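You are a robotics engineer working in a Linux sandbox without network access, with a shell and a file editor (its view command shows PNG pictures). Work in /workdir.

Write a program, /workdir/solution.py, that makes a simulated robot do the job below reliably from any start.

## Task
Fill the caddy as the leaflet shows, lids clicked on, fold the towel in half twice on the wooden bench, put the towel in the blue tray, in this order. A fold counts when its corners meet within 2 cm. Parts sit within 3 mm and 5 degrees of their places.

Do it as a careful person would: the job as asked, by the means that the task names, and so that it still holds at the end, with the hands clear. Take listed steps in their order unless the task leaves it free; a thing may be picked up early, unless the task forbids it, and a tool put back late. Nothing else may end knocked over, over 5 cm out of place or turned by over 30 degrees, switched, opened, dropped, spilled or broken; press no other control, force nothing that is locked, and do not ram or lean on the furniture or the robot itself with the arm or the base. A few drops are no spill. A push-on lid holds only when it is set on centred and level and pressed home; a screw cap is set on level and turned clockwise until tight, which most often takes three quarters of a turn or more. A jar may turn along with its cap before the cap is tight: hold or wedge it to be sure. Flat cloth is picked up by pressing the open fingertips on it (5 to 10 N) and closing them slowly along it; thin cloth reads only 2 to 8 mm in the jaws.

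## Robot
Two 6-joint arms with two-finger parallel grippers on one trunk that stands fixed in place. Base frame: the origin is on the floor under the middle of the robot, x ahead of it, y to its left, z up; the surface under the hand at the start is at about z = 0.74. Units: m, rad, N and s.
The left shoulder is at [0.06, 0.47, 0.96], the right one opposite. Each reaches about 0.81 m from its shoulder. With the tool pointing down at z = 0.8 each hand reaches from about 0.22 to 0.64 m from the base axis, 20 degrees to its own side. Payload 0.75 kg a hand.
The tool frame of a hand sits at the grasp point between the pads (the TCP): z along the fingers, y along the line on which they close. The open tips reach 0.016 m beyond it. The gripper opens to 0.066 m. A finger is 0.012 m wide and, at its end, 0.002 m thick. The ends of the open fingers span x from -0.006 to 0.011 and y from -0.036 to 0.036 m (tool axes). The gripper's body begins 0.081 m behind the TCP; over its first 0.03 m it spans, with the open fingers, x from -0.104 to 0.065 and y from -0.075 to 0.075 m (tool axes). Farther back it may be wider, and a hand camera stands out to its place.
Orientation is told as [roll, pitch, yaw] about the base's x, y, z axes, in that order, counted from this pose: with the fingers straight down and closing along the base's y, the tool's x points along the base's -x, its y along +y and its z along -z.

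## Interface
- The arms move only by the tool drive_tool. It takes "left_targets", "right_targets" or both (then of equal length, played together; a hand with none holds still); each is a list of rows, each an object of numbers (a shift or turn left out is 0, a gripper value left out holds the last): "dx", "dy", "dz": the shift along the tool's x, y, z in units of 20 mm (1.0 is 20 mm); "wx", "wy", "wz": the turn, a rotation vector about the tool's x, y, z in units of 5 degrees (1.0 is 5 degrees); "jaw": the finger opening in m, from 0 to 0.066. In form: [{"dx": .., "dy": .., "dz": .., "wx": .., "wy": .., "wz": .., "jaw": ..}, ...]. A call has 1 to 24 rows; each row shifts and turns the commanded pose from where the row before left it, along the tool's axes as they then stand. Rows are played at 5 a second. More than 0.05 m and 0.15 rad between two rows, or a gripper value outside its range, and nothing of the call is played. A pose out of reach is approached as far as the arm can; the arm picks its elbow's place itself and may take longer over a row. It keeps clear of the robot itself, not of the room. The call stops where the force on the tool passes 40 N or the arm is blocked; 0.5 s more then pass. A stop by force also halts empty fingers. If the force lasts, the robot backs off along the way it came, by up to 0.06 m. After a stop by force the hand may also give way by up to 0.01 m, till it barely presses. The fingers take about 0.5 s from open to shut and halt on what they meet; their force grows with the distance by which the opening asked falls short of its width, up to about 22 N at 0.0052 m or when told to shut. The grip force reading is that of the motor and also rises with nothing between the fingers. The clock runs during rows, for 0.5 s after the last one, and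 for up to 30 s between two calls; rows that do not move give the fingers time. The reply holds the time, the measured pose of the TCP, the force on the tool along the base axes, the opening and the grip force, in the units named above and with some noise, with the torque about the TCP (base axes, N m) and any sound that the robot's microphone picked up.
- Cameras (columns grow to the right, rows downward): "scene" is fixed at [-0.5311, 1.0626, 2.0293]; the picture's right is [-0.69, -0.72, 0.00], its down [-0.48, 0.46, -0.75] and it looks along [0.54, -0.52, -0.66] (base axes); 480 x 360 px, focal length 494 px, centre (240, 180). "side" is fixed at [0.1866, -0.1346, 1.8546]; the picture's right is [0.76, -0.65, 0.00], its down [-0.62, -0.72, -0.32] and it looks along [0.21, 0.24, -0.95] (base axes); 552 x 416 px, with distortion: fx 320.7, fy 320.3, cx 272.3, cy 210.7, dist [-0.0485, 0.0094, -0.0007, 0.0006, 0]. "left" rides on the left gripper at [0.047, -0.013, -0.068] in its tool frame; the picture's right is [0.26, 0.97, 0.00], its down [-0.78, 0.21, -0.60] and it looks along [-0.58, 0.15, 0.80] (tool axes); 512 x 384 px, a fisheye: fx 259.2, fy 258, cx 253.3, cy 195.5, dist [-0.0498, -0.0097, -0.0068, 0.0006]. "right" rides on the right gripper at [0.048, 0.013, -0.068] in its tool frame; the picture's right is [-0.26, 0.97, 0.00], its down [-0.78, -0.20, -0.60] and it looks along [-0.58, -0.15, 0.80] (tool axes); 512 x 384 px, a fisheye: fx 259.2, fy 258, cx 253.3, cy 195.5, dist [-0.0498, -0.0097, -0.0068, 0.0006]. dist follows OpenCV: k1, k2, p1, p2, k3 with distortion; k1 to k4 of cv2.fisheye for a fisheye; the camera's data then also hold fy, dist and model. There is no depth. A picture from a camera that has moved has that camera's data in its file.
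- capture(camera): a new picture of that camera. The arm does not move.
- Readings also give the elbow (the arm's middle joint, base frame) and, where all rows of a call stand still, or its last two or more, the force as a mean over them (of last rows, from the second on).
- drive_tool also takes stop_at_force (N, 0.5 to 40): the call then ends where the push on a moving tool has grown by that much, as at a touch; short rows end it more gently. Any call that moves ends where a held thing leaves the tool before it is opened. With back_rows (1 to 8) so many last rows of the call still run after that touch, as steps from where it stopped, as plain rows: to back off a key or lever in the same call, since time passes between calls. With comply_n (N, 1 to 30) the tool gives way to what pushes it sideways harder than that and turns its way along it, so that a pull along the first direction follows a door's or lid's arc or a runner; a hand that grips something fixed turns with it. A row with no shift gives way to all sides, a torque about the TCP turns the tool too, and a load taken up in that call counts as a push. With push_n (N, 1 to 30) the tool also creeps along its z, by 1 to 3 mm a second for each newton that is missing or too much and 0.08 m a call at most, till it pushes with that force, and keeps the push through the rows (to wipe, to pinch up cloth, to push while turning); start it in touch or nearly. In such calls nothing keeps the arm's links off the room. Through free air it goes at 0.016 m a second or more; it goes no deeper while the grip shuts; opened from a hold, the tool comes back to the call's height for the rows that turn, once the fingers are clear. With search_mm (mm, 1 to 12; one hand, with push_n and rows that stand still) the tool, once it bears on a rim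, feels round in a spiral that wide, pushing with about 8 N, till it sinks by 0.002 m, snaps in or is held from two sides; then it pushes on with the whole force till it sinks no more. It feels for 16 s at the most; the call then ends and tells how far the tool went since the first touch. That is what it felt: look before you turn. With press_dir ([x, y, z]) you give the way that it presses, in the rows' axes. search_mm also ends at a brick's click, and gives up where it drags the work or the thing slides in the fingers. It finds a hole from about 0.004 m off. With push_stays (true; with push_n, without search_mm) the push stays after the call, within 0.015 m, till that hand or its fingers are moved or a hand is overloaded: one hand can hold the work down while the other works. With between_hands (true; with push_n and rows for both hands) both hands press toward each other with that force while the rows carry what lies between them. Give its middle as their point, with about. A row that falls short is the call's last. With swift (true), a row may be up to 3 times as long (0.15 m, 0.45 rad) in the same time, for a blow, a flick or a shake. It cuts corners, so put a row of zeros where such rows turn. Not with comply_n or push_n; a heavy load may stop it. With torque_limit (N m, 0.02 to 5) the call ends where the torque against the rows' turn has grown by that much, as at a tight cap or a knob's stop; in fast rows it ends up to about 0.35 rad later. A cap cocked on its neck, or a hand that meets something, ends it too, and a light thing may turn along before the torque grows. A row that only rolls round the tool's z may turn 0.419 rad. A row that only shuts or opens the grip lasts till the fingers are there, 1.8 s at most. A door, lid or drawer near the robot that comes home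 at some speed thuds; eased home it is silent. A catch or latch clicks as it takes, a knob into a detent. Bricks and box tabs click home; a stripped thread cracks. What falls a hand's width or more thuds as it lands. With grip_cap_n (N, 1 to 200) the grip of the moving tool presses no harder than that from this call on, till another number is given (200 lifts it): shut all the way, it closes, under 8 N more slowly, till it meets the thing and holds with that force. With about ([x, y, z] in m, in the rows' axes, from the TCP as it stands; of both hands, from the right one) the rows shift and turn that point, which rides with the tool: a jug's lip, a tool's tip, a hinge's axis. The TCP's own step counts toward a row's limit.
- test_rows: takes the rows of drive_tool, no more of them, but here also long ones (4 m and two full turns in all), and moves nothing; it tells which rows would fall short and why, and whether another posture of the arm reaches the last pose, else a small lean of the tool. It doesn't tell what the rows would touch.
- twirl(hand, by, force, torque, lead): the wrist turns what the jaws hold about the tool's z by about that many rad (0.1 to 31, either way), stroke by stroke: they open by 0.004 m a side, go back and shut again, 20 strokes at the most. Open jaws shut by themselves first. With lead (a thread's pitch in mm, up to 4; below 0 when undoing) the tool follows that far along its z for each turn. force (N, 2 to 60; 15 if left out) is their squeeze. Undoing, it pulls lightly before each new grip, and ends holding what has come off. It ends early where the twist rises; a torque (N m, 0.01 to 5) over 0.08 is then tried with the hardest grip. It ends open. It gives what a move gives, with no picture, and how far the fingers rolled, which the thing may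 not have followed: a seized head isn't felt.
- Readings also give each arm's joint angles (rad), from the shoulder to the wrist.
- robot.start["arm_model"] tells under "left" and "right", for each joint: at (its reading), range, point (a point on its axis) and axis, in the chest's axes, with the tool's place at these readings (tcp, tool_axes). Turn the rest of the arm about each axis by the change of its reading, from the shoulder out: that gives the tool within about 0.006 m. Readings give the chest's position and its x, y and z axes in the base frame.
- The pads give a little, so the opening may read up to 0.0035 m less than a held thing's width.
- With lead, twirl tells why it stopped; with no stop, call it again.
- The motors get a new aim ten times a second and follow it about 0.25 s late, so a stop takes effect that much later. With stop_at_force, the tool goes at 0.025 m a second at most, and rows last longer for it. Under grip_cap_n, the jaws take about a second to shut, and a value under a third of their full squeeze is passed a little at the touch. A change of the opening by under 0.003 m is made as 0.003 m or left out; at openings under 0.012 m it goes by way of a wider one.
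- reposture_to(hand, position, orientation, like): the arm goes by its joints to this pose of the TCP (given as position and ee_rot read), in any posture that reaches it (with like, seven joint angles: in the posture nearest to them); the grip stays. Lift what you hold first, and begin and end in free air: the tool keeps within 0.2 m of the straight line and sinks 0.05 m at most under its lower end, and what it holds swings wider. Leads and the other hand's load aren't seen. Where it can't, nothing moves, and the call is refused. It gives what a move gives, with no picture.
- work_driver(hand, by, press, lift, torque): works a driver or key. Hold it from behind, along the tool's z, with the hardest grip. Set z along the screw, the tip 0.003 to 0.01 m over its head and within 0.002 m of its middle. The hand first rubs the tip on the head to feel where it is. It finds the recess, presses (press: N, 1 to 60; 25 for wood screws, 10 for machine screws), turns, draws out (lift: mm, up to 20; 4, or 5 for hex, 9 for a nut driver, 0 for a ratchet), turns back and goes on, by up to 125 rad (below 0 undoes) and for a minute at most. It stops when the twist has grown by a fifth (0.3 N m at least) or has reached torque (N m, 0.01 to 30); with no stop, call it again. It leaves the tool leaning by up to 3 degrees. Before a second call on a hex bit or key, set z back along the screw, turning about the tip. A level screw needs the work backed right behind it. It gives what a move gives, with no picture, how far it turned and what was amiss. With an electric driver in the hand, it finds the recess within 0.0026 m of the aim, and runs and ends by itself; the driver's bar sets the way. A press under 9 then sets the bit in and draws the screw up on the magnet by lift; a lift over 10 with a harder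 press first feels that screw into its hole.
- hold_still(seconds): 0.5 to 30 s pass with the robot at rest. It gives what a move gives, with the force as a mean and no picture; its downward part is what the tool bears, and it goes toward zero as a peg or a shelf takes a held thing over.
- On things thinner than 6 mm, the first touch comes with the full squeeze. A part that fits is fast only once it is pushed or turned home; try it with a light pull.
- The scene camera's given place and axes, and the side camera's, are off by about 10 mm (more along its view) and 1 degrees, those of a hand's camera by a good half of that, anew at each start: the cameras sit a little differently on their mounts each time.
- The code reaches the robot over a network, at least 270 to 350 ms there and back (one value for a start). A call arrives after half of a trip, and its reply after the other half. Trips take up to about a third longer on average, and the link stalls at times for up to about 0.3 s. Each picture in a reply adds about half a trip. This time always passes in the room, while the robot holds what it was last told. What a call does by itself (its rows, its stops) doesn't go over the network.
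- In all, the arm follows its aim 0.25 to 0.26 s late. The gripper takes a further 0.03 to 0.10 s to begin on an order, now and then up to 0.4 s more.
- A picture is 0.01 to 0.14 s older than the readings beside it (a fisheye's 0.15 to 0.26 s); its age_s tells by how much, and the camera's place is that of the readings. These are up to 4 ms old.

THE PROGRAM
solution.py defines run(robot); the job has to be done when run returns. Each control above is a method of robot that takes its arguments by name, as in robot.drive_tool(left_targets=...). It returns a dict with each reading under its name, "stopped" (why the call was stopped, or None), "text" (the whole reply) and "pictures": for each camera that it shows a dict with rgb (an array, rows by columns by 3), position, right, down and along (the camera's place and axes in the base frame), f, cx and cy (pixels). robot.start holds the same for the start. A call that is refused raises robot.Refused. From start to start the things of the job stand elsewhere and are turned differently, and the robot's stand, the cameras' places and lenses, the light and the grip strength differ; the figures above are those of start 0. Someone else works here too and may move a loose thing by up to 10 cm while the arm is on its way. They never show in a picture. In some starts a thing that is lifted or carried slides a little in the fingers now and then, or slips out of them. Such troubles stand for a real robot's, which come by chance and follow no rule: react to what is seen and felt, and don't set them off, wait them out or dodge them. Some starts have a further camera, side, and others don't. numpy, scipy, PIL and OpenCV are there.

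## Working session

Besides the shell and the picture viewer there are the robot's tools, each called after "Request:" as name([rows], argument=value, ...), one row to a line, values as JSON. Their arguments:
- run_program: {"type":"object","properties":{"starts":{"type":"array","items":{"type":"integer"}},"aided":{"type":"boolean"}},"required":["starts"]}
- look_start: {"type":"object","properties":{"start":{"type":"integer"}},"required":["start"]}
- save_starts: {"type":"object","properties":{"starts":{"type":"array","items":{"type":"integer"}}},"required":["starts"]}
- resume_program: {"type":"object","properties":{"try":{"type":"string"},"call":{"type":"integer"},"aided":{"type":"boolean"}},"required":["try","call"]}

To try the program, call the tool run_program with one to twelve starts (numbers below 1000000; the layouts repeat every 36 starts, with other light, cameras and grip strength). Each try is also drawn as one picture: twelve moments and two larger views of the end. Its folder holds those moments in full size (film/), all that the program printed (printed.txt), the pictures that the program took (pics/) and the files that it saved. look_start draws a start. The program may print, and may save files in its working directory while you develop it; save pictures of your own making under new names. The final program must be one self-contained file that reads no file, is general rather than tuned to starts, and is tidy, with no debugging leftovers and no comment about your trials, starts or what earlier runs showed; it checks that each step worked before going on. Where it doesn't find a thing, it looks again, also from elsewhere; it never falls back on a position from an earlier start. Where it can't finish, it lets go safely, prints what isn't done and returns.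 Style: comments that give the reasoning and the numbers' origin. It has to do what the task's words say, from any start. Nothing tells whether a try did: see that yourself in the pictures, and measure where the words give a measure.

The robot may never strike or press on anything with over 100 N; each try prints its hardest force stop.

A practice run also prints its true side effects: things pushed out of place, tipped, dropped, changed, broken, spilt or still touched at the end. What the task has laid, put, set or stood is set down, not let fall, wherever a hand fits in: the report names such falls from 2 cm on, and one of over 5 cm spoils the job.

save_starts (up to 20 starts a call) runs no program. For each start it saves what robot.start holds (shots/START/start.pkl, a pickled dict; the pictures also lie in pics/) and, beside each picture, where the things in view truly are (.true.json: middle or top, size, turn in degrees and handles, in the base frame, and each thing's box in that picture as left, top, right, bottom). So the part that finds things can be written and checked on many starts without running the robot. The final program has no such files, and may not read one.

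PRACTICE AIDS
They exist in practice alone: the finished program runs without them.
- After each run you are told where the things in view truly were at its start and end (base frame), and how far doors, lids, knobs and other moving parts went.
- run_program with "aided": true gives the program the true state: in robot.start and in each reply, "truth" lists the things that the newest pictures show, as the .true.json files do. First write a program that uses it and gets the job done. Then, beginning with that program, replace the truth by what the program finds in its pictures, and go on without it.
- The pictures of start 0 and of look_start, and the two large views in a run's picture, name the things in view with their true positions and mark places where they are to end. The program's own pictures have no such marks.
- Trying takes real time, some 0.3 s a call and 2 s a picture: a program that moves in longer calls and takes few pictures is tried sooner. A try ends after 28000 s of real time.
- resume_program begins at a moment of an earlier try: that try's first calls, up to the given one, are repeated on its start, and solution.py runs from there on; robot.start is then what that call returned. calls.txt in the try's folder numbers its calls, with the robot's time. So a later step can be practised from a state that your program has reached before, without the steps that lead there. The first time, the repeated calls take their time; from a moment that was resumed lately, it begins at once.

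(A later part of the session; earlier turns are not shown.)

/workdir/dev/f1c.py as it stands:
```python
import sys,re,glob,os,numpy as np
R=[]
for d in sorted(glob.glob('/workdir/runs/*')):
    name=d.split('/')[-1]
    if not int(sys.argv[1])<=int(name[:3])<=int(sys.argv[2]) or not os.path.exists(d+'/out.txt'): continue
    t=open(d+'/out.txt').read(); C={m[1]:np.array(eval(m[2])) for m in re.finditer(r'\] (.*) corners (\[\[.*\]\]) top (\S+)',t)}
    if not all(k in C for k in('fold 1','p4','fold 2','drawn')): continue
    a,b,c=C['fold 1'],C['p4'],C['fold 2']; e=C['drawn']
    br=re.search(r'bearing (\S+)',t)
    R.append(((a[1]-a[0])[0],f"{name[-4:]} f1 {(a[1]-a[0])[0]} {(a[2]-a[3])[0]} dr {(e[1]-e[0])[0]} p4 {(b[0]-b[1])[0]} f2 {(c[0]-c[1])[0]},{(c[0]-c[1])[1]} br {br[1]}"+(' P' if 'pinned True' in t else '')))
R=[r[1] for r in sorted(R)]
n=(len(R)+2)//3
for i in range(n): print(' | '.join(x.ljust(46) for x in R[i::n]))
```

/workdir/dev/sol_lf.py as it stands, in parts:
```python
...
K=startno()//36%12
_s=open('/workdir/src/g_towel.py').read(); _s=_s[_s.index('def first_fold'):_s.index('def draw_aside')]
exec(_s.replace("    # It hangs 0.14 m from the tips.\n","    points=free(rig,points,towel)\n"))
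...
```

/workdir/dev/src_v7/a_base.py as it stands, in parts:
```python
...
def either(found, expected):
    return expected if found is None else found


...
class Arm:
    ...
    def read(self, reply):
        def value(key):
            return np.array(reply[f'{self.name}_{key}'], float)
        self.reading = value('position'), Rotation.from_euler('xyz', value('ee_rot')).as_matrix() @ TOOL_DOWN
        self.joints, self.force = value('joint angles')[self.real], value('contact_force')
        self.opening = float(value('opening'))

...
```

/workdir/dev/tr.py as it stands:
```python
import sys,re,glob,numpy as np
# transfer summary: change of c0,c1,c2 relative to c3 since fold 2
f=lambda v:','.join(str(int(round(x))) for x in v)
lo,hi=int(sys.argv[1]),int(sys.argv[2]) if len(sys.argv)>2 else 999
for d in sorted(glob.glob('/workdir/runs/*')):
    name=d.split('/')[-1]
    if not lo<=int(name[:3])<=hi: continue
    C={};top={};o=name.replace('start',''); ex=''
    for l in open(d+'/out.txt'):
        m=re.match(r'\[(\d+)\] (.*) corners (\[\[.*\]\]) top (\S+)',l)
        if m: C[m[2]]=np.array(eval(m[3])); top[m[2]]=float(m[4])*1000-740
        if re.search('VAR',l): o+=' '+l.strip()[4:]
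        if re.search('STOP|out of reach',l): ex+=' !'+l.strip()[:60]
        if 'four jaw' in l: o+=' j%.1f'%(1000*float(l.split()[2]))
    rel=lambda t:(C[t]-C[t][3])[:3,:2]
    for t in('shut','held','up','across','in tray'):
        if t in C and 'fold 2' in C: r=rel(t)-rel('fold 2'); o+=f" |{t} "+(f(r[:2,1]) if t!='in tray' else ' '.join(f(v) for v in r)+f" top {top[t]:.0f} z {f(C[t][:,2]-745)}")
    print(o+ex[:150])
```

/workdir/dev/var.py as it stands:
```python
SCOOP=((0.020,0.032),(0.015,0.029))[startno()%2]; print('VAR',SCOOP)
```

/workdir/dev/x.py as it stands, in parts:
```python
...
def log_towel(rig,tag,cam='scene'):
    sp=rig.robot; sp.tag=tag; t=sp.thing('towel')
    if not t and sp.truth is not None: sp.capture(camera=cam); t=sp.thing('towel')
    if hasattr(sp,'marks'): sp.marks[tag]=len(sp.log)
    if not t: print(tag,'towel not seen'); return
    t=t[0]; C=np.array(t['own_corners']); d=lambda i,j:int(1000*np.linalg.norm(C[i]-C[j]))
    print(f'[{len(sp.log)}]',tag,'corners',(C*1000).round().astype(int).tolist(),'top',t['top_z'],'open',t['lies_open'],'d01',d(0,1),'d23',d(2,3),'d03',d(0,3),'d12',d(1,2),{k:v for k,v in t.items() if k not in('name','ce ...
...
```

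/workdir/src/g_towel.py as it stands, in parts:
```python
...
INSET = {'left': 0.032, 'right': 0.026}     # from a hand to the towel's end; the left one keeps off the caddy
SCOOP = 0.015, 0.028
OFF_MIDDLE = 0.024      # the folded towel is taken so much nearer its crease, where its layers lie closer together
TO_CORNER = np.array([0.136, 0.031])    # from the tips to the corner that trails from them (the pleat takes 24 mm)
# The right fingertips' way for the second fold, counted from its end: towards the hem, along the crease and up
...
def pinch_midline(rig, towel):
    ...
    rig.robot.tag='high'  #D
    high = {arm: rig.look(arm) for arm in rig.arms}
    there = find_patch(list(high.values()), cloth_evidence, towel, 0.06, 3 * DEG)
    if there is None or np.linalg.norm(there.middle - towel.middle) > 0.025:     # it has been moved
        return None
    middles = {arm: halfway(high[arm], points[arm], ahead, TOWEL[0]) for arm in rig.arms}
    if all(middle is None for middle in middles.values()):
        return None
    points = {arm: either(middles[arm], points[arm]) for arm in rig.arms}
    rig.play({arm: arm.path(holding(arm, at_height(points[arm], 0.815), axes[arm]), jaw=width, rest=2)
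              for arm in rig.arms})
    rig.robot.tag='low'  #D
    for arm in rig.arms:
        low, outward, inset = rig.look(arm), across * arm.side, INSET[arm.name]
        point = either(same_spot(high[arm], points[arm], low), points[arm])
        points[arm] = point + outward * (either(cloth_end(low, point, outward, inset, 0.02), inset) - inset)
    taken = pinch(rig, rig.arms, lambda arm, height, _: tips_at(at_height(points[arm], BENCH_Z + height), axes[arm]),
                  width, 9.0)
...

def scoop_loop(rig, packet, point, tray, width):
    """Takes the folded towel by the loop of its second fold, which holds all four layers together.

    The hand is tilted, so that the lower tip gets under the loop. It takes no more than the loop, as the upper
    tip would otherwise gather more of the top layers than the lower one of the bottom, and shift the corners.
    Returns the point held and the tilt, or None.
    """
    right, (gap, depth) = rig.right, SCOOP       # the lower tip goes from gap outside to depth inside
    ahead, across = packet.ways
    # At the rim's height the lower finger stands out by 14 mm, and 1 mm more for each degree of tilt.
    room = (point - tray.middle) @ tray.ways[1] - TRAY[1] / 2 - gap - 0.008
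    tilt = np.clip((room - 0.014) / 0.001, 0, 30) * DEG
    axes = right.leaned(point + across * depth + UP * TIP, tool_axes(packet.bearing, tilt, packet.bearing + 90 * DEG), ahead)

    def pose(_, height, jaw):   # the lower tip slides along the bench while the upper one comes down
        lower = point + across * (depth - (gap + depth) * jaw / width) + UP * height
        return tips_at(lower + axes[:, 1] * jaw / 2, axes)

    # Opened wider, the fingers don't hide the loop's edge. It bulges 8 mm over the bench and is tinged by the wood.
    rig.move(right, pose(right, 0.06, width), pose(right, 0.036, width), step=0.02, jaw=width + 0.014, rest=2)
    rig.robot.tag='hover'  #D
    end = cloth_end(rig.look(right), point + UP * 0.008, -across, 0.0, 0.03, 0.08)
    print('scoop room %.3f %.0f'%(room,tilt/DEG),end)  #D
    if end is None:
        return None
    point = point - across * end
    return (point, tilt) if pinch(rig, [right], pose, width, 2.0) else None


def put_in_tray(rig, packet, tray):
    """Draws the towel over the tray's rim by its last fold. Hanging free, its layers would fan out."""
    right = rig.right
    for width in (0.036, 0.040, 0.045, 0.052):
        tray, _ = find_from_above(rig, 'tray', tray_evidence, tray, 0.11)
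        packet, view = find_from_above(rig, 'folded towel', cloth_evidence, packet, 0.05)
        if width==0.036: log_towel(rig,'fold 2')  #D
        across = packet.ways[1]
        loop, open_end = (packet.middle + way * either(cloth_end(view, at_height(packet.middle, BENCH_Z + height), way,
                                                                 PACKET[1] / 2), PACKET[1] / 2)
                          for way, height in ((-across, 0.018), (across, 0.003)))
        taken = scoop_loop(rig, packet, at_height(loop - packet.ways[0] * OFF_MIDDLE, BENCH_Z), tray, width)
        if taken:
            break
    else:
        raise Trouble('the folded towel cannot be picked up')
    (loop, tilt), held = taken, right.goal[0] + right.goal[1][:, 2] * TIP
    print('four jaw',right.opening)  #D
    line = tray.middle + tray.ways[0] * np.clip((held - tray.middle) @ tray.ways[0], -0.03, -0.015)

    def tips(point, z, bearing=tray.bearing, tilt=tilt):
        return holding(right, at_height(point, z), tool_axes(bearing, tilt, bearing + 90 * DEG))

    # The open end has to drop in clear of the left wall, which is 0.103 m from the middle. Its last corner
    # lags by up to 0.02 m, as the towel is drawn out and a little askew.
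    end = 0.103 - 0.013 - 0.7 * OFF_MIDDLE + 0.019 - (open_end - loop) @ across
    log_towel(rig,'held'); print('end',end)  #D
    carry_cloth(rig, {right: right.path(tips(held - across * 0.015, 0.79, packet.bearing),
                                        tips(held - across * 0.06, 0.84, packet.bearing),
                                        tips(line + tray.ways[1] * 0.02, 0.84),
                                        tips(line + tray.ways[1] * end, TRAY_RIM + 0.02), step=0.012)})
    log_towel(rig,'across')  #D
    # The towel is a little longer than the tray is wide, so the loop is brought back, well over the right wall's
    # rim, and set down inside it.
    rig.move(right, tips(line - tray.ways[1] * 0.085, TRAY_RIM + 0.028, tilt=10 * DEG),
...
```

```bash
cd /workdir; python - <<'EOF'
p='src/g_towel.py'; s=open(p).read()
def rep(a,b):
    global s
    assert s.count(a)==1,(s.count(a),a); s=s.replace(a,b)
rep("""SCOOP = 0.015, 0.028
OFF_MIDDLE = 0.024      # the folded towel is taken so much nearer its crease, where its layers lie closer together
""","""# The right hand takes the towel so much beyond its midline: its pleat uses up more of the half that ends on top.
BEYOND = {'left': 0.0, 'right': 0.003}
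# Ways to take the folded towel: the jaws' width, and how far outside its loop the lower tip starts and how far inside
# it ends. The first shifts the layers least; the later ones reach farther over the loop, which a flat one needs.
SCOOPS = [(0.036, 0.018, 0.031), (0.036, 0.013, 0.028), (0.040, 0.009, 0.025), (0.048, 0.009, 0.028)]
OFF_MIDDLE = 0.024      # the folded towel is taken so much nearer its crease, where its layers lie closer together
""")
rep("""    points = {arm: either(middles[arm], points[arm]) for arm in rig.arms}
""","""    points = {arm: either(middles[arm], points[arm]) + ahead * BEYOND[arm.name] for arm in rig.arms}
""")
rep("""def scoop_loop(rig, packet, point, tray, width):""","""def scoop_loop(rig, packet, point, tray, width, gap, depth):""")
rep("""    The hand is tilted, so that the lower tip gets under the loop. It takes no more than the loop, as the upper
    tip would otherwise gather more of the top layers than the lower one of the bottom, and shift the corners.
    Returns the point held and the tilt, or None.
    \"\"\"
    right, (gap, depth) = rig.right, SCOOP       # the lower tip goes from gap outside to depth inside
""","""    The hand is tilted, so that the lower tip gets under the loop. The upper one lands near the loop's edge and rolls
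    it inward: the bottom layer is then the taut one, and the others ride on it instead of being drawn off it.
    Returns the point held and the tilt, or None.
    \"\"\"
    right = rig.right
""")
rep("""    for width in (0.036, 0.040, 0.045, 0.052):
""","""    for scoop in SCOOPS:
""")
rep("""        if width==0.036: log_towel(rig,'fold 2')  #D""","""        if scoop==SCOOPS[0]: log_towel(rig,'fold 2')  #D""")
rep("""BENCH_Z), tray, width)""","""BENCH_Z), tray, *scoop)""")
rep("""    line = tray.middle + tray.ways[0] * np.clip(""","""    # The towel's middle, which is OFF_MIDDLE beyond the hand, has to come within 0.01 m of the tray's.
    line = tray.middle + tray.ways[0] * np.clip(""")
rep("""    # The open end has to drop in clear of the left wall, which is 0.103 m from the middle. Its last corner
    # lags by up to 0.02 m, as the towel is drawn out and a little askew.
    end = 0.103 - 0.013 - 0.7 * OFF_MIDDLE + 0.019 - (open_end - loop) @ across
""","""    # The open end has to drop in clear of the left wall, which is 0.103 m from the middle. The hand holds the towel
    # 0.019 m inside its loop, and the last corner lags by up to 0.03 m, as the towel is drawn out and a little askew.
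    end = 0.103 - 0.03 + 0.019 - (open_end - loop) @ across
""")
open(p,'w').write(s)
EOF
echo "" > dev/var.py; cp dev/sol_tw.py solution.py; cat dev/x.py | head -30
```

```text
# experiment harness: final modules plus logging
import sys,os,glob,pickle; sys.path[:0]=['/workdir/dev']
import numpy as np
np.set_printoptions(precision=4, suppress=True, linewidth=200)
for f in sorted(glob.glob('/workdir/src/[a-z]_*.py')): exec(compile(open(f).read(),f,'exec'),globals())
def startno(): return int(os.getcwd().split('start')[-1].split('_')[0])
class Spy:
    def __init__(s,robot):
        s.r=robot; s.start=robot.start; s.Refused=robot.Refused; s.log=[]; s.pics=[]; s.marks={}; s.last=robot.start; s.tag=''; s.truth=robot.start.get('truth')
        sys.stdout=open('out.txt','w',buffering=1)
    def __getattr__(s,name):
        def f(**kw):
            r=getattr(s.r,name)(**kw); s.log.append(dict(name=name,kw=kw,reply={k:v for k,v in r.items() if k!='pictures'})); s.truth=r.get('truth')
            if 'left_position' in r: s.last=r
            if name=='capture':
                p=dict(r['pictures'][kw['camera']]); p.update(cam=kw['camera'],tag=s.tag,truth=r.get('truth'),reading={k:v for k,v in s.last.items() if k not in('pictures','truth','text')},call=len(s.log)); s.pics.append(p)
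            if r.get('stopped'): print(f'[{len(s.log)}] STOPPED',r['stopped'])
            for l in r['text'].split('\n'):
                if 'heard' in l or 'short' in l: print(f'[{len(s.log)}]',l[:200])
            return r
        return f
    def save(s): pickle.dump(dict(start=s.start,log=s.log,pics=s.pics,marks=s.marks),open('log.pkl','wb'))
    def thing(s,name): return [t for t in s.truth or [] if t['name']==name]
def show(rig,arm,tag=''):
    print(f"[{len(rig.robot.log)}] t={rig.robot.last['t']} {tag} {arm.name[0]} p={arm.position} e={((arm.position-arm.goal[0])*1000).round(1)} eR={np.degrees(turn_of(arm.axes@arm.goal[1].T)).round(1)} F={arm.force} jaw={arm.opening}")
def log_towel(rig,tag,cam='scene'):
    sp=rig.robot; sp.tag=tag; t=sp.thing('towel')
    if not t and sp.truth is not None: sp.capture(camera=cam); t=sp.thing('towel')
    if hasattr(sp,'marks'): sp.marks[tag]=len(sp.log)
    if not t: print(tag,'towel not seen'); return
```

Request:
run_program(starts=[2076,2077,2078,2079,2080,2081,2082,2083,2084,2085,2086,2087], aided=true)

```text
start 2076: the program ran to its end; ended at 211 s after 98 calls; force stops 0; side effects: none; picture: runs/089_start2076/film.png
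truly, at the start (base frame, m): topping caddy middle [0.322, 0.382, 0.755], turned -76.0 degrees; syrup bottle middle [0.412, 0.57, 0.799], turned -17.0 degrees; oil bottle middle [0.551, 0.331, 0.799], turned -62.0 degrees; sugar shaker middle [0.69, 0.475, 0.772], turned -8.0 degrees; cocoa shaker middle [0.598, 0.421, 0.772], turned 142.0 degrees; bottle lid middle [0.703, 0.409, 0.757], turned 116.0 degrees; bottle lid middle [0.53, 0.427, 0.757], turned 87.0 degrees; shaker lid middle [0.622, 0.587, 0.747], turned 4.0 degrees; shaker lid middle [0.678, 0.307, 0.747], turned 139.0 degrees; towel middle [0.452, 0.054, 0.741], its own corners [[0.286, -0.179, 0.741], [0.604, -0.183, 0.741], [0.611, 0.279, 0.741], [0.294, 0.282, 0.743]], 100% lying open; wooden bench top [0.56, 0.05, 0.74], turned -90.0 degrees; blue tray top [0.415, -0.315, 0.745], turned -90.0 degrees
truly, at the end (base frame, m): topping caddy middle [0.322, 0.382, 0.755], turned -76.0 degrees; syrup bottle middle [0.412, 0.57, 0.799], turned -17.0 degrees; oil bottle middle [0.551, 0.331, 0.799], turned -62.0 degrees; sugar shaker middle [0.69, 0.475, 0.772], turned -8.0 degrees; cocoa shaker middle [0.598, 0.421, 0.772], turned 142.0 degrees; bottle lid middle [0.703, 0.409, 0.757], turned 116.0 degrees; bottle lid middle [0.53, 0.427, 0.757], turned 87.0 degrees; shaker lid middle [0.622, 0.587, 0.747], turned 4.0 degrees; shaker lid middle [0.678, 0.307, 0.747], turned 139.0 degrees; towel middle [0.374, -0.333, 0.753], its own corners [[0.419, -0.224, 0.752], [0.404, -0.213, 0.754], [0.417, -0.212, 0.757], [0.423, -0.213, 0.746]], 24% lying open; wooden bench top [0.56, 0.05, 0.74], turned -90.0 degrees; blue tray top [0.415, -0.315, 0.745], turned -90.0 degrees; blue tray middle [0.415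, -0.315, 0.755], turned -90.0 degrees

start 2077: the program ran to its end; ended at 162 s after 69 calls; force stops 0; side effects: none; picture: runs/089_start2077/film.png
truly, at the start (base frame, m): topping caddy middle [0.358, 0.368, 0.755], turned -86.0 degrees; syrup bottle middle [0.743, 0.449, 0.799], turned -123.0 degrees; oil bottle middle [0.589, 0.397, 0.799], turned -176.0 degrees; sugar shaker middle [0.635, 0.474, 0.772], turned 48.0 degrees; cocoa shaker middle [0.34, 0.549, 0.772], turned 158.0 degrees; bottle lid middle [0.564, 0.576, 0.757], turned -1.0 degrees; bottle lid middle [0.473, 0.363, 0.757], turned -87.0 degrees; shaker lid middle [0.493, 0.545, 0.747], turned -47.0 degrees; shaker lid middle [0.667, 0.552, 0.747], turned 90.0 degrees; towel middle [0.474, 0.071, 0.741], its own corners [[0.303, -0.157, 0.741], [0.619, -0.17, 0.741], [0.64, 0.291, 0.741], [0.325, 0.298, 0.754]], 100% lying open; wooden bench top [0.56, 0.05, 0.74], turned -90.0 degrees; blue tray top [0.415, -0.315, 0.745], turned -90.0 degrees; blue tray middle [0.415, -0.315, 0.755], turned -90.0 degrees
truly, at the end (base frame, m): topping caddy middle [0.358, 0.368, 0.755], turned -86.0 degrees; syrup bottle middle [0.743, 0.449, 0.799], turned -123.0 degrees; oil bottle middle [0.589, 0.397, 0.799], turned -176.0 degrees; sugar shaker middle [0.635, 0.474, 0.772], turned 48.0 degrees; cocoa shaker middle [0.34, 0.549, 0.772], turned 158.0 degrees; bottle lid middle [0.564, 0.576, 0.757], turned -1.0 degrees; bottle lid middle [0.473, 0.363, 0.757], turned -87.0 degrees; shaker lid middle [0.493, 0.545, 0.747], turned -47.0 degrees; shaker lid middle [0.667, 0.552, 0.747], turned 90.0 degrees; towel middle [0.384, -0.34, 0.752], its own corners [[0.436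, -0.234, 0.757], [0.435, -0.232, 0.756], [0.429, -0.215, 0.747], [0.432, -0.221, 0.746]], 23% lying open; wooden bench top [0.56, 0.05, 0.74], turned -90.0 degrees; blue tray top [0.415, -0.315, 0.745], turned -90.0 degrees; blue tray middle [0.415, -0.315, 0.755], turned -90.0 degrees

start 2078: the program ran to its end; ended at 147 s after 68 calls; force stops 0; side effects: none; picture: runs/089_start2078/film.png
truly, at the start (base frame, m): topping caddy middle [0.359, 0.385, 0.755], turned -91.0 degrees; syrup bottle middle [0.441, 0.527, 0.799], turned -64.0 degrees; oil bottle middle [0.483, 0.385, 0.799], turned 30.0 degrees; sugar shaker middle [0.732, 0.539, 0.772], turned -57.0 degrees; cocoa shaker middle [0.722, 0.312, 0.772], turned -133.0 degrees; bottle lid middle [0.444, 0.627, 0.757], turned 66.0 degrees; bottle lid middle [0.506, 0.32, 0.757], turned -22.0 degrees; shaker lid middle [0.359, 0.54, 0.747], turned -98.0 degrees; shaker lid middle [0.604, 0.439, 0.747], turned -49.0 degrees; towel middle [0.452, 0.054, 0.741], its own corners [[0.286, -0.179, 0.741], [0.604, -0.183, 0.741], [0.611, 0.279, 0.741], [0.294, 0.282, 0.743]], 100% lying open; wooden bench top [0.56, 0.05, 0.74], turned -90.0 degrees; blue tray top [0.415, -0.315, 0.745], turned -90.0 degrees; blue tray middle [0.415, -0.315, 0.755], turned -90.0 degrees; topping set leaflet middle [0.766, 0.013, 0.873], turned -84.0 degrees
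truly, at the end (base frame, m): topping caddy middle [0.359, 0.385, 0.755], turned -91.0 degrees; syrup bottle middle [0.441, 0.527, 0.799], turned -64.0 degrees; oil bottle middle [0.483, 0.385, 0.799], turned 30.0 degrees; sugar shaker middle [0.732, 0.539, 0.772], turned -57.0 degrees; cocoa shaker middle [0.722, 0.312, 0.772], turned -133.0 degrees; bottle lid middle [0.444, 0.627, 0.757], turned 66.0 degrees; bottle lid middle [0.506, 0.32, 0.757], turned -22.0 degrees; shaker lid middle [0.359, 0.54, 0.747], turned -98.0 degrees; shaker lid middle [0.604, 0.439, 0.747], turned -49.0 degrees; towel middle [0.397, -0.34, 0.753], its own corners [[0.464, -0.231, 0.752], [0.464, -0.231, 0.75], [0.463, -0.232, 0.747], [0.463, -0.239, 0.746]], 22% lying open; wooden bench top [0.56, 0.05, 0.74], turned -90.0 degrees; blue tray top [0.415, -0.315, 0.745], turned -90.0 degrees; blue tray middle [0.415, -0.315, 0.755], turned -90.0 degrees

start 2079: the program ran to its end; ended at 153 s after 69 calls; force stops 0; side effects: none; picture: runs/089_start2079/film.png
truly, at the start (base frame, m): topping caddy middle [0.274, 0.355, 0.755], turned -92.0 degrees; syrup bottle middle [0.676, 0.338, 0.799], turned -69.0 degrees; oil bottle middle [0.294, 0.467, 0.799], turned -145.0 degrees; sugar shaker middle [0.663, 0.256, 0.772], turned -96.0 degrees; cocoa shaker middle [0.612, 0.525, 0.772], turned 117.0 degrees; bottle lid middle [0.546, 0.45, 0.757], turned 2.0 degrees; bottle lid middle [0.733, 0.297, 0.757], turned -2.0 degrees; shaker lid middle [0.398, 0.367, 0.747], turned -124.0 degrees; shaker lid middle [0.56, 0.326, 0.747], turned -148.0 degrees; towel middle [0.455, 0.017, 0.741], its own corners [[0.285, -0.212, 0.741], [0.601, -0.223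, 0.741], [0.617, 0.237, 0.747], [0.302, 0.248, 0.743]], 100% lying open; wooden bench top [0.51, 0.0, 0.74], turned -90.0 degrees; blue tray top [0.365, -0.365, 0.745], turned -90.0 degrees; topping set leaflet middle [0.709, -0.003, 0.873], turned -90.0 degrees; blue tray middle [0.365, -0.365, 0.755], turned -90.0 degrees
truly, at the end (base frame, m): topping caddy middle [0.274, 0.355, 0.755], turned -92.0 degrees; syrup bottle middle [0.676, 0.338, 0.799], turned -69.0 degrees; oil bottle middle [0.294, 0.467, 0.799], turned -145.0 degrees; sugar shaker middle [0.663, 0.256, 0.772], turned -96.0 degrees; cocoa shaker middle [0.612, 0.525, 0.772], turned 117.0 degrees; bottle lid middle [0.546, 0.45, 0.757], turned 2.0 degrees; bottle lid middle [0.733, 0.297, 0.757], turned -2.0 degrees; shaker lid middle [0.398, 0.367, 0.747], turned -124.0 degrees; shaker lid middle [0.56, 0.326, 0.747], turned -148.0 degrees; towel middle [0.362, -0.394, 0.754], its own corners [[0.443, -0.292, 0.746], [0.424, -0.293, 0.749], [0.434, -0.295, 0.747], [0.436, -0.298, 0.746]], 22% lying open; wooden bench top [0.51, 0.0, 0.74], turned -90.0 degrees; blue tray top [0.365, -0.365, 0.745], turned -90.0 degrees; blue tray middle [0.365, -0.365, 0.755], turned -90.0 degrees

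start 2080: the program ran to its end; ended at 246 s after 113 calls; force stops 0; side effects: none; picture: runs/089_start2080/film.png
truly, at the start (base frame, m): topping caddy middle [0.358, 0.353, 0.755], turned -87.0 degrees; syrup bottle middle [0.467, 0.575, 0.799], turned 156.0 degrees; oil bottle middle [0.572, 0.386, 0.799], turned -76.0 degrees; sugar shaker middle [0.606, 0.456, 0.772], turned -174.0 degrees; cocoa shaker middle [0.64, 0.339, 0.772], turned -35.0 degrees; bottle lid middle [0.622, 0.272, 0.757], turned -58.0 degrees; bottle lid middle [0.477, 0.36, 0.757], turned -65.0 degrees; shaker lid middle [0.778, 0.401, 0.747], turned 96.0 degrees; shaker lid middle [0.518, 0.478, 0.747], turned 2.0 degrees; towel middle [0.463, 0.008, 0.741], its own corners [[0.314, -0.236, 0.741], [0.631, -0.217, 0.741], [0.606, 0.243, 0.741], [0.289, 0.224, 0.743]], 100% lying open; wooden bench top [0.61, 0.0, 0.74], turned -90.0 degrees; blue tray top [0.465, -0.365, 0.745], turned -90.0 degrees; blue tray middle [0.465, -0.365, 0.755], turned -90.0 degrees
truly, at the end (base frame, m): topping caddy middle [0.358, 0.353, 0.755], turned -87.0 degrees; syrup bottle middle [0.467, 0.575, 0.799], turned 156.0 degrees; oil bottle middle [0.572, 0.386, 0.799], turned -76.0 degrees; sugar shaker middle [0.606, 0.456, 0.772], turned -174.0 degrees; cocoa shaker middle [0.64, 0.339, 0.772], turned -35.0 degrees; bottle lid middle [0.622, 0.272, 0.757], turned -58.0 degrees; bottle lid middle [0.477, 0.36, 0.757], turned -65.0 degrees; shaker lid middle [0.778, 0.401, 0.747], turned 96.0 degrees; shaker lid middle [0.518, 0.478, 0.747], turned 2.0 degrees; towel middle [0.432, -0.384, 0.752], its own corners [[0.488, -0.277, 0.749], [0.465, -0.264, 0.75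], [0.485, -0.268, 0.747], [0.488, -0.269, 0.746]], 23% lying open; wooden bench top [0.61, 0.0, 0.74], turned -90.0 degrees; blue tray top [0.465, -0.365, 0.745], turned -90.0 degrees; blue tray middle [0.465, -0.365, 0.755], turned -90.0 degrees

start 2081: the program ran to its end; ended at 164 s after 69 calls; force stops 0; side effects: none; picture: runs/089_start2081/film.png
truly, at the start (base frame, m): topping caddy middle [0.384, 0.379, 0.755], turned -91.0 degrees; syrup bottle middle [0.748, 0.291, 0.799], turned -55.0 degrees; oil bottle middle [0.543, 0.476, 0.799], turned 102.0 degrees; sugar shaker middle [0.536, 0.376, 0.772], turned 158.0 degrees; cocoa shaker middle [0.495, 0.288, 0.772], turned -67.0 degrees; bottle lid middle [0.6, 0.413, 0.757], turned 83.0 degrees; bottle lid middle [0.63, 0.325, 0.757], turned -117.0 degrees; shaker lid middle [0.429, 0.537, 0.747], turned 168.0 degrees; shaker lid middle [0.702, 0.366, 0.747], turned -146.0 degrees; towel middle [0.531, -0.008, 0.741], its own corners [[0.368, -0.243, 0.741], [0.685, -0.243, 0.741], [0.688, 0.218, 0.741], [0.371, 0.219, 0.743]], 100% lying open; wooden bench top [0.61, 0.0, 0.74], turned -90.0 degrees; blue tray top [0.465, -0.365, 0.745], turned -90.0 degrees; blue tray middle [0.465, -0.365, 0.755], turned -90.0 degrees
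truly, at the end (base frame, m): topping caddy middle [0.384, 0.379, 0.755], turned -91.0 degrees; syrup bottle middle [0.748, 0.291, 0.799], turned -55.0 degrees; oil bottle middle [0.543, 0.476, 0.799], turned 102.0 degrees; sugar shaker middle [0.536, 0.376, 0.772], turned 158.0 degrees; cocoa shaker middle [0.495, 0.288, 0.772], turned -67.0 degrees; bottle lid middle [0.6, 0.413, 0.757], turned 83.0 degrees; bottle lid middle [0.63, 0.325, 0.757], turned -117.0 degrees; shaker lid middle [0.429, 0.537, 0.747], turned 168.0 degrees; shaker lid middle [0.702, 0.366, 0.747], turned -146.0 degrees; towel middle [0.453, -0.395, 0.754], its own corners [[0.532, -0.302, 0.751], [0.525, -0.295, 0.751], [0.529, -0.299, 0.748], [0.526, -0.307, 0.746]], 20% lying open; wooden bench top [0.61, 0.0, 0.74], turned -90.0 degrees; blue tray top [0.465, -0.365, 0.745], turned -90.0 degrees; blue tray middle [0.465, -0.365, 0.755], turned -90.0 degrees

start 2082: the program ran to its end; ended at 148 s after 69 calls; force stops 0; side effects: none; picture: runs/089_start2082/film.png
truly, at the start (base frame, m): topping caddy middle [0.368, 0.389, 0.755], turned -124.0 degrees; syrup bottle middle [0.573, 0.321, 0.799], turned 126.0 degrees; oil bottle middle [0.389, 0.575, 0.799], turned 29.0 degrees; sugar shaker middle [0.624, 0.617, 0.772], turned 21.0 degrees; cocoa shaker middle [0.744, 0.36, 0.772], turned -74.0 degrees; bottle lid middle [0.617, 0.438, 0.757], turned -2.0 degrees; bottle lid middle [0.524, 0.43, 0.757], turned 34.0 degrees; shaker lid middle [0.682, 0.288, 0.747], turned -2.0 degrees; shaker lid middle [0.705, 0.45, 0.747], turned -22.0 degrees; towel middle [0.432, 0.06, 0.741], its own corners [[0.271, -0.176, 0.741], [0.588, -0.174, 0.741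], [0.587, 0.287, 0.741], [0.27, 0.285, 0.743]], 100% lying open; wooden bench top [0.56, 0.05, 0.74], turned -90.0 degrees; blue tray top [0.415, -0.315, 0.745], turned -90.0 degrees; blue tray middle [0.415, -0.315, 0.755], turned -90.0 degrees
truly, at the end (base frame, m): topping caddy middle [0.368, 0.389, 0.755], turned -124.0 degrees; syrup bottle middle [0.573, 0.321, 0.799], turned 126.0 degrees; oil bottle middle [0.389, 0.575, 0.799], turned 29.0 degrees; sugar shaker middle [0.624, 0.617, 0.772], turned 21.0 degrees; cocoa shaker middle [0.744, 0.36, 0.772], turned -74.0 degrees; bottle lid middle [0.617, 0.438, 0.757], turned -2.0 degrees; bottle lid middle [0.524, 0.43, 0.757], turned 34.0 degrees; shaker lid middle [0.682, 0.288, 0.747], turned -2.0 degrees; shaker lid middle [0.705, 0.45, 0.747], turned -22.0 degrees; towel middle [0.375, -0.333, 0.753], its own corners [[0.408, -0.239, 0.782], [0.413, -0.212, 0.76], [0.417, -0.212, 0.755], [0.427, -0.225, 0.746]], 24% lying open; wooden bench top [0.56, 0.05, 0.74], turned -90.0 degrees; blue tray top [0.415, -0.315, 0.745], turned -90.0 degrees; blue tray middle [0.415, -0.315, 0.755], turned -90.0 degrees

start 2083: the program ran to its end; ended at 152 s after 68 calls; force stops 0; side effects: none; picture: runs/089_start2083/film.png
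truly, at the start (base frame, m): topping caddy middle [0.263, 0.376, 0.755], turned -95.0 degrees; syrup bottle middle [0.584, 0.521, 0.799], turned 75.0 degrees; oil bottle middle [0.377, 0.464, 0.799], turned 179.0 degrees; sugar shaker middle [0.473, 0.466, 0.772], turned 30.0 degrees; cocoa shaker middle [0.564, 0.316, 0.772], turned -162.0 degrees; bottle lid middle [0.586, 0.448, 0.757], turned -111.0 degrees; bottle lid middle [0.298, 0.492, 0.757], turned -167.0 degrees; shaker lid middle [0.439, 0.352, 0.747], turned 37.0 degrees; shaker lid middle [0.449, 0.566, 0.747], turned -106.0 degrees; towel middle [0.389, 0.047, 0.741], its own corners [[0.224, -0.187, 0.741], [0.542, -0.189, 0.741], [0.547, 0.272, 0.741], [0.23, 0.275, 0.743]], 100% lying open; wooden bench top [0.51, 0.05, 0.74], turned -90.0 degrees; blue tray top [0.365, -0.315, 0.745], turned -90.0 degrees; blue tray middle [0.365, -0.315, 0.755], turned -90.0 degrees
truly, at the end (base frame, m): topping caddy middle [0.263, 0.376, 0.755], turned -95.0 degrees; syrup bottle middle [0.584, 0.521, 0.799], turned 75.0 degrees; oil bottle middle [0.377, 0.464, 0.799], turned 179.0 degrees; sugar shaker middle [0.473, 0.466, 0.772], turned 30.0 degrees; cocoa shaker middle [0.564, 0.316, 0.772], turned -162.0 degrees; bottle lid middle [0.586, 0.448, 0.757], turned -111.0 degrees; bottle lid middle [0.298, 0.492, 0.757], turned -167.0 degrees; shaker lid middle [0.439, 0.352, 0.747], turned 37.0 degrees; shaker lid middle [0.449, 0.566, 0.747], turned -106.0 degrees; towel middle [0.35, -0.337, 0.753], its own corners [[0.417, -0.229, 0.749], [0.42, -0.23, 0.748], [0.417, -0.23, 0.747], [0.413, -0.241, 0.746]], 23% lying open; wooden bench top [0.51, 0.05, 0.74], turned -90.0 degrees; blue tray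 top [0.365, -0.315, 0.745], turned -90.0 degrees; blue tray middle [0.365, -0.315, 0.755], turned -90.0 degrees; topping set leaflet middle [0.723, 0.117, 0.873], turned -90.0 degrees

start 2084: the program ran to its end; ended at 155 s after 68 calls; force stops 0; side effects: none; picture: runs/089_start2084/film.png
truly, at the start (base frame, m): topping caddy middle [0.311, 0.373, 0.755], turned -95.0 degrees; syrup bottle middle [0.447, 0.565, 0.799], turned -163.0 degrees; oil bottle middle [0.513, 0.332, 0.799], turned 123.0 degrees; sugar shaker middle [0.476, 0.464, 0.772], turned -64.0 degrees; cocoa shaker middle [0.673, 0.308, 0.772], turned -139.0 degrees; bottle lid middle [0.584, 0.611, 0.757], turned 112.0 degrees; bottle lid middle [0.36, 0.524, 0.757], turned -80.0 degrees; shaker lid middle [0.594, 0.398, 0.747], turned -36.0 degrees; shaker lid middle [0.42, 0.377, 0.747], turned 96.0 degrees; towel middle [0.452, 0.054, 0.741], its own corners [[0.286, -0.179, 0.741], [0.604, -0.183, 0.741], [0.611, 0.279, 0.741], [0.294, 0.282, 0.743]], 100% lying open; wooden bench top [0.56, 0.05, 0.74], turned -90.0 degrees; blue tray top [0.415, -0.315, 0.745], turned -90.0 degrees; blue tray middle [0.415, -0.315, 0.755], turned -90.0 degrees; topping set leaflet middle [0.784, 0.044, 0.873], turned -93.0 degrees
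truly, at the end (base frame, m): topping caddy middle [0.311, 0.373, 0.755], turned -95.0 degrees; syrup bottle middle [0.447, 0.565, 0.799], turned -163.0 degrees; oil bottle middle [0.513, 0.332, 0.799], turned 123.0 degrees; sugar shaker middle [0.476, 0.464, 0.772], turned -64.0 degrees; cocoa shaker middle [0.673, 0.308, 0.772], turned -139.0 degrees; bottle lid middle [0.584, 0.611, 0.757], turned 112.0 degrees; bottle lid middle [0.36, 0.524, 0.757], turned -80.0 degrees; shaker lid middle [0.594, 0.398, 0.747], turned -36.0 degrees; shaker lid middle [0.42, 0.377, 0.747], turned 96.0 degrees; towel middle [0.394, -0.339, 0.752], its own corners [[0.464, -0.233, 0.752], [0.465, -0.234, 0.75], [0.463, -0.236, 0.748], [0.465, -0.244, 0.746]], 22% lying open; wooden bench top [0.56, 0.05, 0.74], turned -90.0 degrees; blue tray top [0.415, -0.315, 0.745], turned -90.0 degrees; blue tray middle [0.415, -0.315, 0.755], turned -90.0 degrees

start 2085: the program ran to its end; ended at 151 s after 68 calls; force stops 0; side effects: none; picture: runs/089_start2085/film.png
truly, at the start (base frame, m): topping caddy middle [0.328, 0.375, 0.755], turned -96.0 degrees; syrup bottle middle [0.746, 0.447, 0.799], turned 85.0 degrees; oil bottle middle [0.448, 0.44, 0.799], turned -83.0 degrees; sugar shaker middle [0.362, 0.579, 0.772], turned -167.0 degrees; cocoa shaker middle [0.586, 0.346, 0.772], turned 28.0 degrees; bottle lid middle [0.609, 0.414, 0.757], turned -77.0 degrees; bottle lid middle [0.524, 0.576, 0.757], turned 178.0 degrees; shaker lid middle [0.46, 0.333, 0.747], turned -105.0 degrees; shaker lid middle [0.595, 0.483, 0.747], turned -65.0 degrees; towel middle [0.411, 0.057, 0.741], its own corners [[0.239, -0.172, 0.741], [0.556, -0.184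, 0.741], [0.576, 0.277, 0.741], [0.259, 0.289, 0.743]], 100% lying open; wooden bench top [0.56, 0.05, 0.74], turned -90.0 degrees; blue tray top [0.415, -0.315, 0.745], turned -90.0 degrees; blue tray middle [0.415, -0.315, 0.755], turned -90.0 degrees
truly, at the end (base frame, m): topping caddy middle [0.328, 0.375, 0.755], turned -96.0 degrees; syrup bottle middle [0.746, 0.447, 0.799], turned 85.0 degrees; oil bottle middle [0.448, 0.44, 0.799], turned -83.0 degrees; sugar shaker middle [0.362, 0.579, 0.772], turned -167.0 degrees; cocoa shaker middle [0.586, 0.346, 0.772], turned 28.0 degrees; bottle lid middle [0.609, 0.414, 0.757], turned -77.0 degrees; bottle lid middle [0.524, 0.576, 0.757], turned 178.0 degrees; shaker lid middle [0.46, 0.333, 0.747], turned -105.0 degrees; shaker lid middle [0.595, 0.483, 0.747], turned -65.0 degrees; towel middle [0.383, -0.338, 0.752], its own corners [[0.441, -0.235, 0.752], [0.436, -0.229, 0.752], [0.439, -0.219, 0.747], [0.442, -0.224, 0.746]], 23% lying open; wooden bench top [0.56, 0.05, 0.74], turned -90.0 degrees; blue tray top [0.415, -0.315, 0.745], turned -90.0 degrees; blue tray middle [0.415, -0.315, 0.755], turned -90.0 degrees

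start 2086: the program ran to its end; ended at 185 s after 83 calls; force stops 0; side effects: none; picture: runs/089_start2086/film.png
truly, at the start (base frame, m): topping caddy middle [0.395, 0.346, 0.755], turned 76.0 degrees; syrup bottle middle [0.476, 0.505, 0.799], turned -70.0 degrees; oil bottle middle [0.538, 0.354, 0.799], turned -31.0 degrees; sugar shaker middle [0.375, 0.506, 0.772], turned -129.0 degrees; cocoa shaker middle [0.64, 0.266, 0.772], turned -133.0 degrees; bottle lid middle [0.552, 0.496, 0.757], turned -105.0 degrees; bottle lid middle [0.656, 0.453, 0.757], turned 50.0 degrees; shaker lid middle [0.558, 0.268, 0.747], turned -76.0 degrees; shaker lid middle [0.731, 0.332, 0.747], turned -95.0 degrees; towel middle [0.502, 0.004, 0.741], its own corners [[0.336, -0.229, 0.741], [0.654, -0.233, 0.741], [0.661, 0.229, 0.741], [0.344, 0.232, 0.743]], 100% lying open; wooden bench top [0.61, 0.0, 0.74], turned -90.0 degrees; blue tray top [0.465, -0.365, 0.745], turned -90.0 degrees; blue tray middle [0.465, -0.365, 0.755], turned -90.0 degrees
truly, at the end (base frame, m): topping caddy middle [0.395, 0.346, 0.755], turned 76.0 degrees; syrup bottle middle [0.476, 0.505, 0.799], turned -70.0 degrees; oil bottle middle [0.538, 0.354, 0.799], turned -31.0 degrees; sugar shaker middle [0.375, 0.506, 0.772], turned -129.0 degrees; cocoa shaker middle [0.64, 0.266, 0.772], turned -133.0 degrees; bottle lid middle [0.552, 0.496, 0.757], turned -105.0 degrees; bottle lid middle [0.656, 0.453, 0.757], turned 50.0 degrees; shaker lid middle [0.558, 0.268, 0.747], turned -76.0 degrees; shaker lid middle [0.731, 0.332, 0.747], turned -95.0 degrees; towel middle [0.444, -0.382, 0.753], its own corners [[0.51, -0.266, 0.746], [0.488, -0.334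, 0.751], [0.487, -0.265, 0.748], [0.489, -0.272, 0.746]], 25% lying open; wooden bench top [0.61, 0.0, 0.74], turned -90.0 degrees; blue tray top [0.465, -0.365, 0.745], turned -90.0 degrees; blue tray middle [0.465, -0.365, 0.755], turned -90.0 degrees

start 2087: the program ran to its end; ended at 154 s after 68 calls; force stops 0; side effects: none; picture: runs/089_start2087/film.png
truly, at the start (base frame, m): topping caddy middle [0.377, 0.371, 0.755], turned -88.0 degrees; syrup bottle middle [0.433, 0.494, 0.799], turned -73.0 degrees; oil bottle middle [0.496, 0.374, 0.799], turned -16.0 degrees; sugar shaker middle [0.62, 0.595, 0.772], turned -16.0 degrees; cocoa shaker middle [0.533, 0.518, 0.772], turned 65.0 degrees; bottle lid middle [0.592, 0.434, 0.757], turned -121.0 degrees; bottle lid middle [0.29, 0.5, 0.757], turned -63.0 degrees; shaker lid middle [0.684, 0.356, 0.747], turned -3.0 degrees; shaker lid middle [0.596, 0.356, 0.747], turned 164.0 degrees; towel middle [0.452, 0.054, 0.741], its own corners [[0.286, -0.179, 0.741], [0.604, -0.183, 0.741], [0.611, 0.279, 0.741], [0.294, 0.282, 0.743]], 100% lying open; wooden bench top [0.56, 0.05, 0.74], turned -90.0 degrees; blue tray top [0.415, -0.315, 0.745], turned -90.0 degrees; blue tray middle [0.415, -0.315, 0.755], turned -90.0 degrees
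truly, at the end (base frame, m): topping caddy middle [0.377, 0.371, 0.755], turned -88.0 degrees; syrup bottle middle [0.433, 0.494, 0.799], turned -73.0 degrees; oil bottle middle [0.496, 0.374, 0.799], turned -16.0 degrees; sugar shaker middle [0.62, 0.595, 0.772], turned -16.0 degrees; cocoa shaker middle [0.533, 0.518, 0.772], turned 65.0 degrees; bottle lid middle [0.592, 0.434, 0.757], turned -121.0 degrees; bottle lid middle [0.29, 0.5, 0.757], turned -63.0 degrees; shaker lid middle [0.684, 0.356, 0.747], turned -3.0 degrees; shaker lid middle [0.596, 0.356, 0.747], turned 164.0 degrees; towel middle [0.388, -0.335, 0.753], its own corners [[0.453, -0.238, 0.751], [0.441, -0.226, 0.754], [0.447, -0.223, 0.747], [0.447, -0.226, 0.746]], 23% lying open; wooden bench top [0.56, 0.05, 0.74], turned -90.0 degrees; blue tray top [0.415, -0.315, 0.745], turned -90.0 degrees; blue tray middle [0.415, -0.315, 0.755], turned -90.0 degrees
```

```bash
cd /workdir; python dev/f1c.py 89 89; python dev/tr.py 89; python dev/pk.py 089
```

```text
2080 f1 -8 -1 dr 1 p4 11 f2 14,-11 br -7.8     | 2078 f1 13 1 dr 6 p4 1 f2 0,2 br -1.0          | 2081 f1 18 4 dr 9 p4 4 f2 7,-10 br -0.5 P     
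2079 f1 -6 0 dr -5 p4 11 f2 16,-3 br -4.7 P    | 2084 f1 13 0 dr 6 p4 0 f2 -1,1 br 0.5          | 2086 f1 20 1 dr 10 p4 30 f2 13,76 br 0.0      
2076 f1 10 1 dr 7 p4 2 f2 3,-5 br -3.1         | 2087 f1 14 2 dr 7 p4 3 f2 4,2 br -1.6          | 2083 f1 23 7 dr 13 p4 -7 f2 -7,5 br -2.6      
2085 f1 12 -1 dr 7 p4 1 f2 1,-2 br -2.1        | 2077 f1 15 0 dr 1 p4 1 f2 0,0 br 0.5 P         | 2082 f1 49 -1 dr 17 p4 -11 f2 -20,-5 br -4.2  
089_2076 j2.0 |shut 0,0 |held 0,-1 |across -20,-14 |in tray 1,-20 -11,-14 -6,-6 top 51 z 7,9,12,1
089_2077 j6.4 |shut -1,0 |held -2,0 |across -15,-12 |in tray 3,-15 2,-13 -3,-1 top 57 z 12,11,2,1
089_2078 j2.6 |shut 0,0 |held 0,0 |across 2,4 |in tray -2,2 -2,4 -2,1 top 58 z 7,5,2,1
089_2079 j3.2 |shut 1,0 |held 1,0 |across 4,0 |in tray 8,4 5,0 0,0 top 56 z 1,4,2,1
089_2080 j2.4 |shut 0,1 |held 0,2 |across -14,-12 |in tray 4,-14 -5,-12 -2,-3 top 53 z 4,5,2,1
089_2081 j3.6 |shut 1,0 |held 0,0 |across 4,1 |in tray 0,4 0,1 0,1 top 50 z 6,6,3,1
089_2082 j1.8 |shut -4,0 |held -4,0 |across -30,-5 |in tray 4,-27 -11,-5 -8,-4 top 54 z 37,15,10,1 ![21] STOPPED stopped in row 9 (right hand): the held thing l
089_2083 j1.9 |shut 0,0 |held 0,0 |across 0,3 |in tray 4,0 0,4 -1,1 top 48 z 4,3,2,1
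089_2084 j2.6 |shut 0,0 |held 0,0 |across 2,3 |in tray -1,3 -1,3 -2,1 top 50 z 7,5,3,1
089_2085 j3.7 |shut -1,0 |held -2,0 |across -19,-15 |in tray 3,-18 -1,-14 -3,-3 top 51 z 7,7,2,1
089_2086 j1.4 |shut 2,3 |held 2,3 |across -10,-2 |in tray 24,-10 15,-2 -3,-1 top 49 z 1,6,3,1
089_2087 j2.8 |shut 0,0 |held -1,0 |across -20,-6 |in tray 5,-20 -3,-6 -2,-4 top 53 z 6,9,2,1
2076 f1 10,7 1,5 st 472,85 0,0 0,0 0,0 0,0 len  |p4 45,-26 |p5 18,-3 |fold 2 -5,9 -8,14 0,7 S=17 top 28 |in tray -4,-11 -19,0 -6,1 S=21 top 51 j2.0
2077 f1 15,7 0,6 st 474,88 0,0 -2,0 -2,0 -2,0 len  |p4 60,-65 |p5 32,-25 |fold 2 1,2 1,2 0,7 S=12 top 27 |in tray 4,-13 3,-11 -3,6 S=23 top 57 j6.4
2078 f1 13,6 1,7 st 477,86 -1,0 -1,0 -1,0 -1,0 len  |p4 58,-60 |p5 30,-20 |fold 2 3,6 3,4 2,6 S=9 top 36 |in tray 1,8 1,8 0,7 S=10 top 58 j2.6
2079 f1 -6,4 0,2 st 456,33 -1,0 -2,0 -2,0 -2,0 len  |p4 43,-62 |p5 18,-24 |fold 2 -1,2 -17,5 -2,3 S=18 top 33 |in tray 7,6 -12,5 -2,3 S=19 top 56 j3.2
2080 f1 -8,6 -1,4 st 518,26 -2,0 -2,0 -1,0 -1,0 len  |p4 33,-42 |p5 11,-12 |fold 2 -4,6 -18,17 -1,4 S=25 top 34 |in tray 0,-8 -23,5 -3,1 S=26 top 53 j2.4
2081 f1 18,8 4,8 st 514,44 0,-1 0,-1 0,-1 0,-1 len  |p4 54,-72 |p5 32,-38 |fold 2 6,1 -1,11 3,7 S=12 top 47 |in tray 6,5 -1,12 3,8 S=13 top 50 j3.6
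2082 f1 49,5 -1,15 st 470,78 -1,0 -1,0 -1,0 -1,0 len  |p4 35,-44 |p5 7,-8 |fold 2 -23,13 -3,18 -2,17 S=42 top 34 |in tray -19,-14 -14,13 -10,13 S=43 top 54 ![21] STOPPED stopped in row 9 (right hand): the held thing l j1.8
2083 f1 23,8 7,10 st 444,90 -2,0 -2,0 -2,0 -3,0 len  |p4 54,-49 |p5 26,-14 |fold 2 0,12 7,7 5,10 S=13 top 30 |in tray 4,12 7,11 4,11 S=13 top 48 j1.9
2084 f1 13,7 0,6 st 470,91 0,0 -1,0 -1,0 0,0 len  |p4 61,-66 |p5 32,-24 |fold 2 0,8 1,7 0,7 S=10 top 38 |in tray -1,11 0,10 -2,8 S=13 top 50 j2.6
2085 f1 12,8 -1,7 st 474,87 -1,0 -2,0 -1,0 -1,0 len  |p4 52,-46 |p5 26,-19 |fold 2 -4,7 -5,9 0,8 S=11 top 32 |in tray -1,-11 -6,-5 -3,5 S=17 top 51 j3.7
2086 f1 20,7 1,7 st 506,34 -1,0 -2,0 -2,0 -2,0 len  |p4 33,-64 |p5 16,-43 |fold 2 -3,16 -16,-60 1,8 S=77 top 37 |in tray 21,6 -1,-62 -2,7 S=72 top 49 j1.4
2087 f1 14,6 2,6 st 477,94 -1,-1 -1,-1 -1,-1 -1,-1 len  |p4 58,-69 |p5 32,-28 |fold 2 1,8 -3,6 2,7 S=10 top 36 |in tray 6,-12 -6,0 0,3 S=17 top 53 j2.8
```

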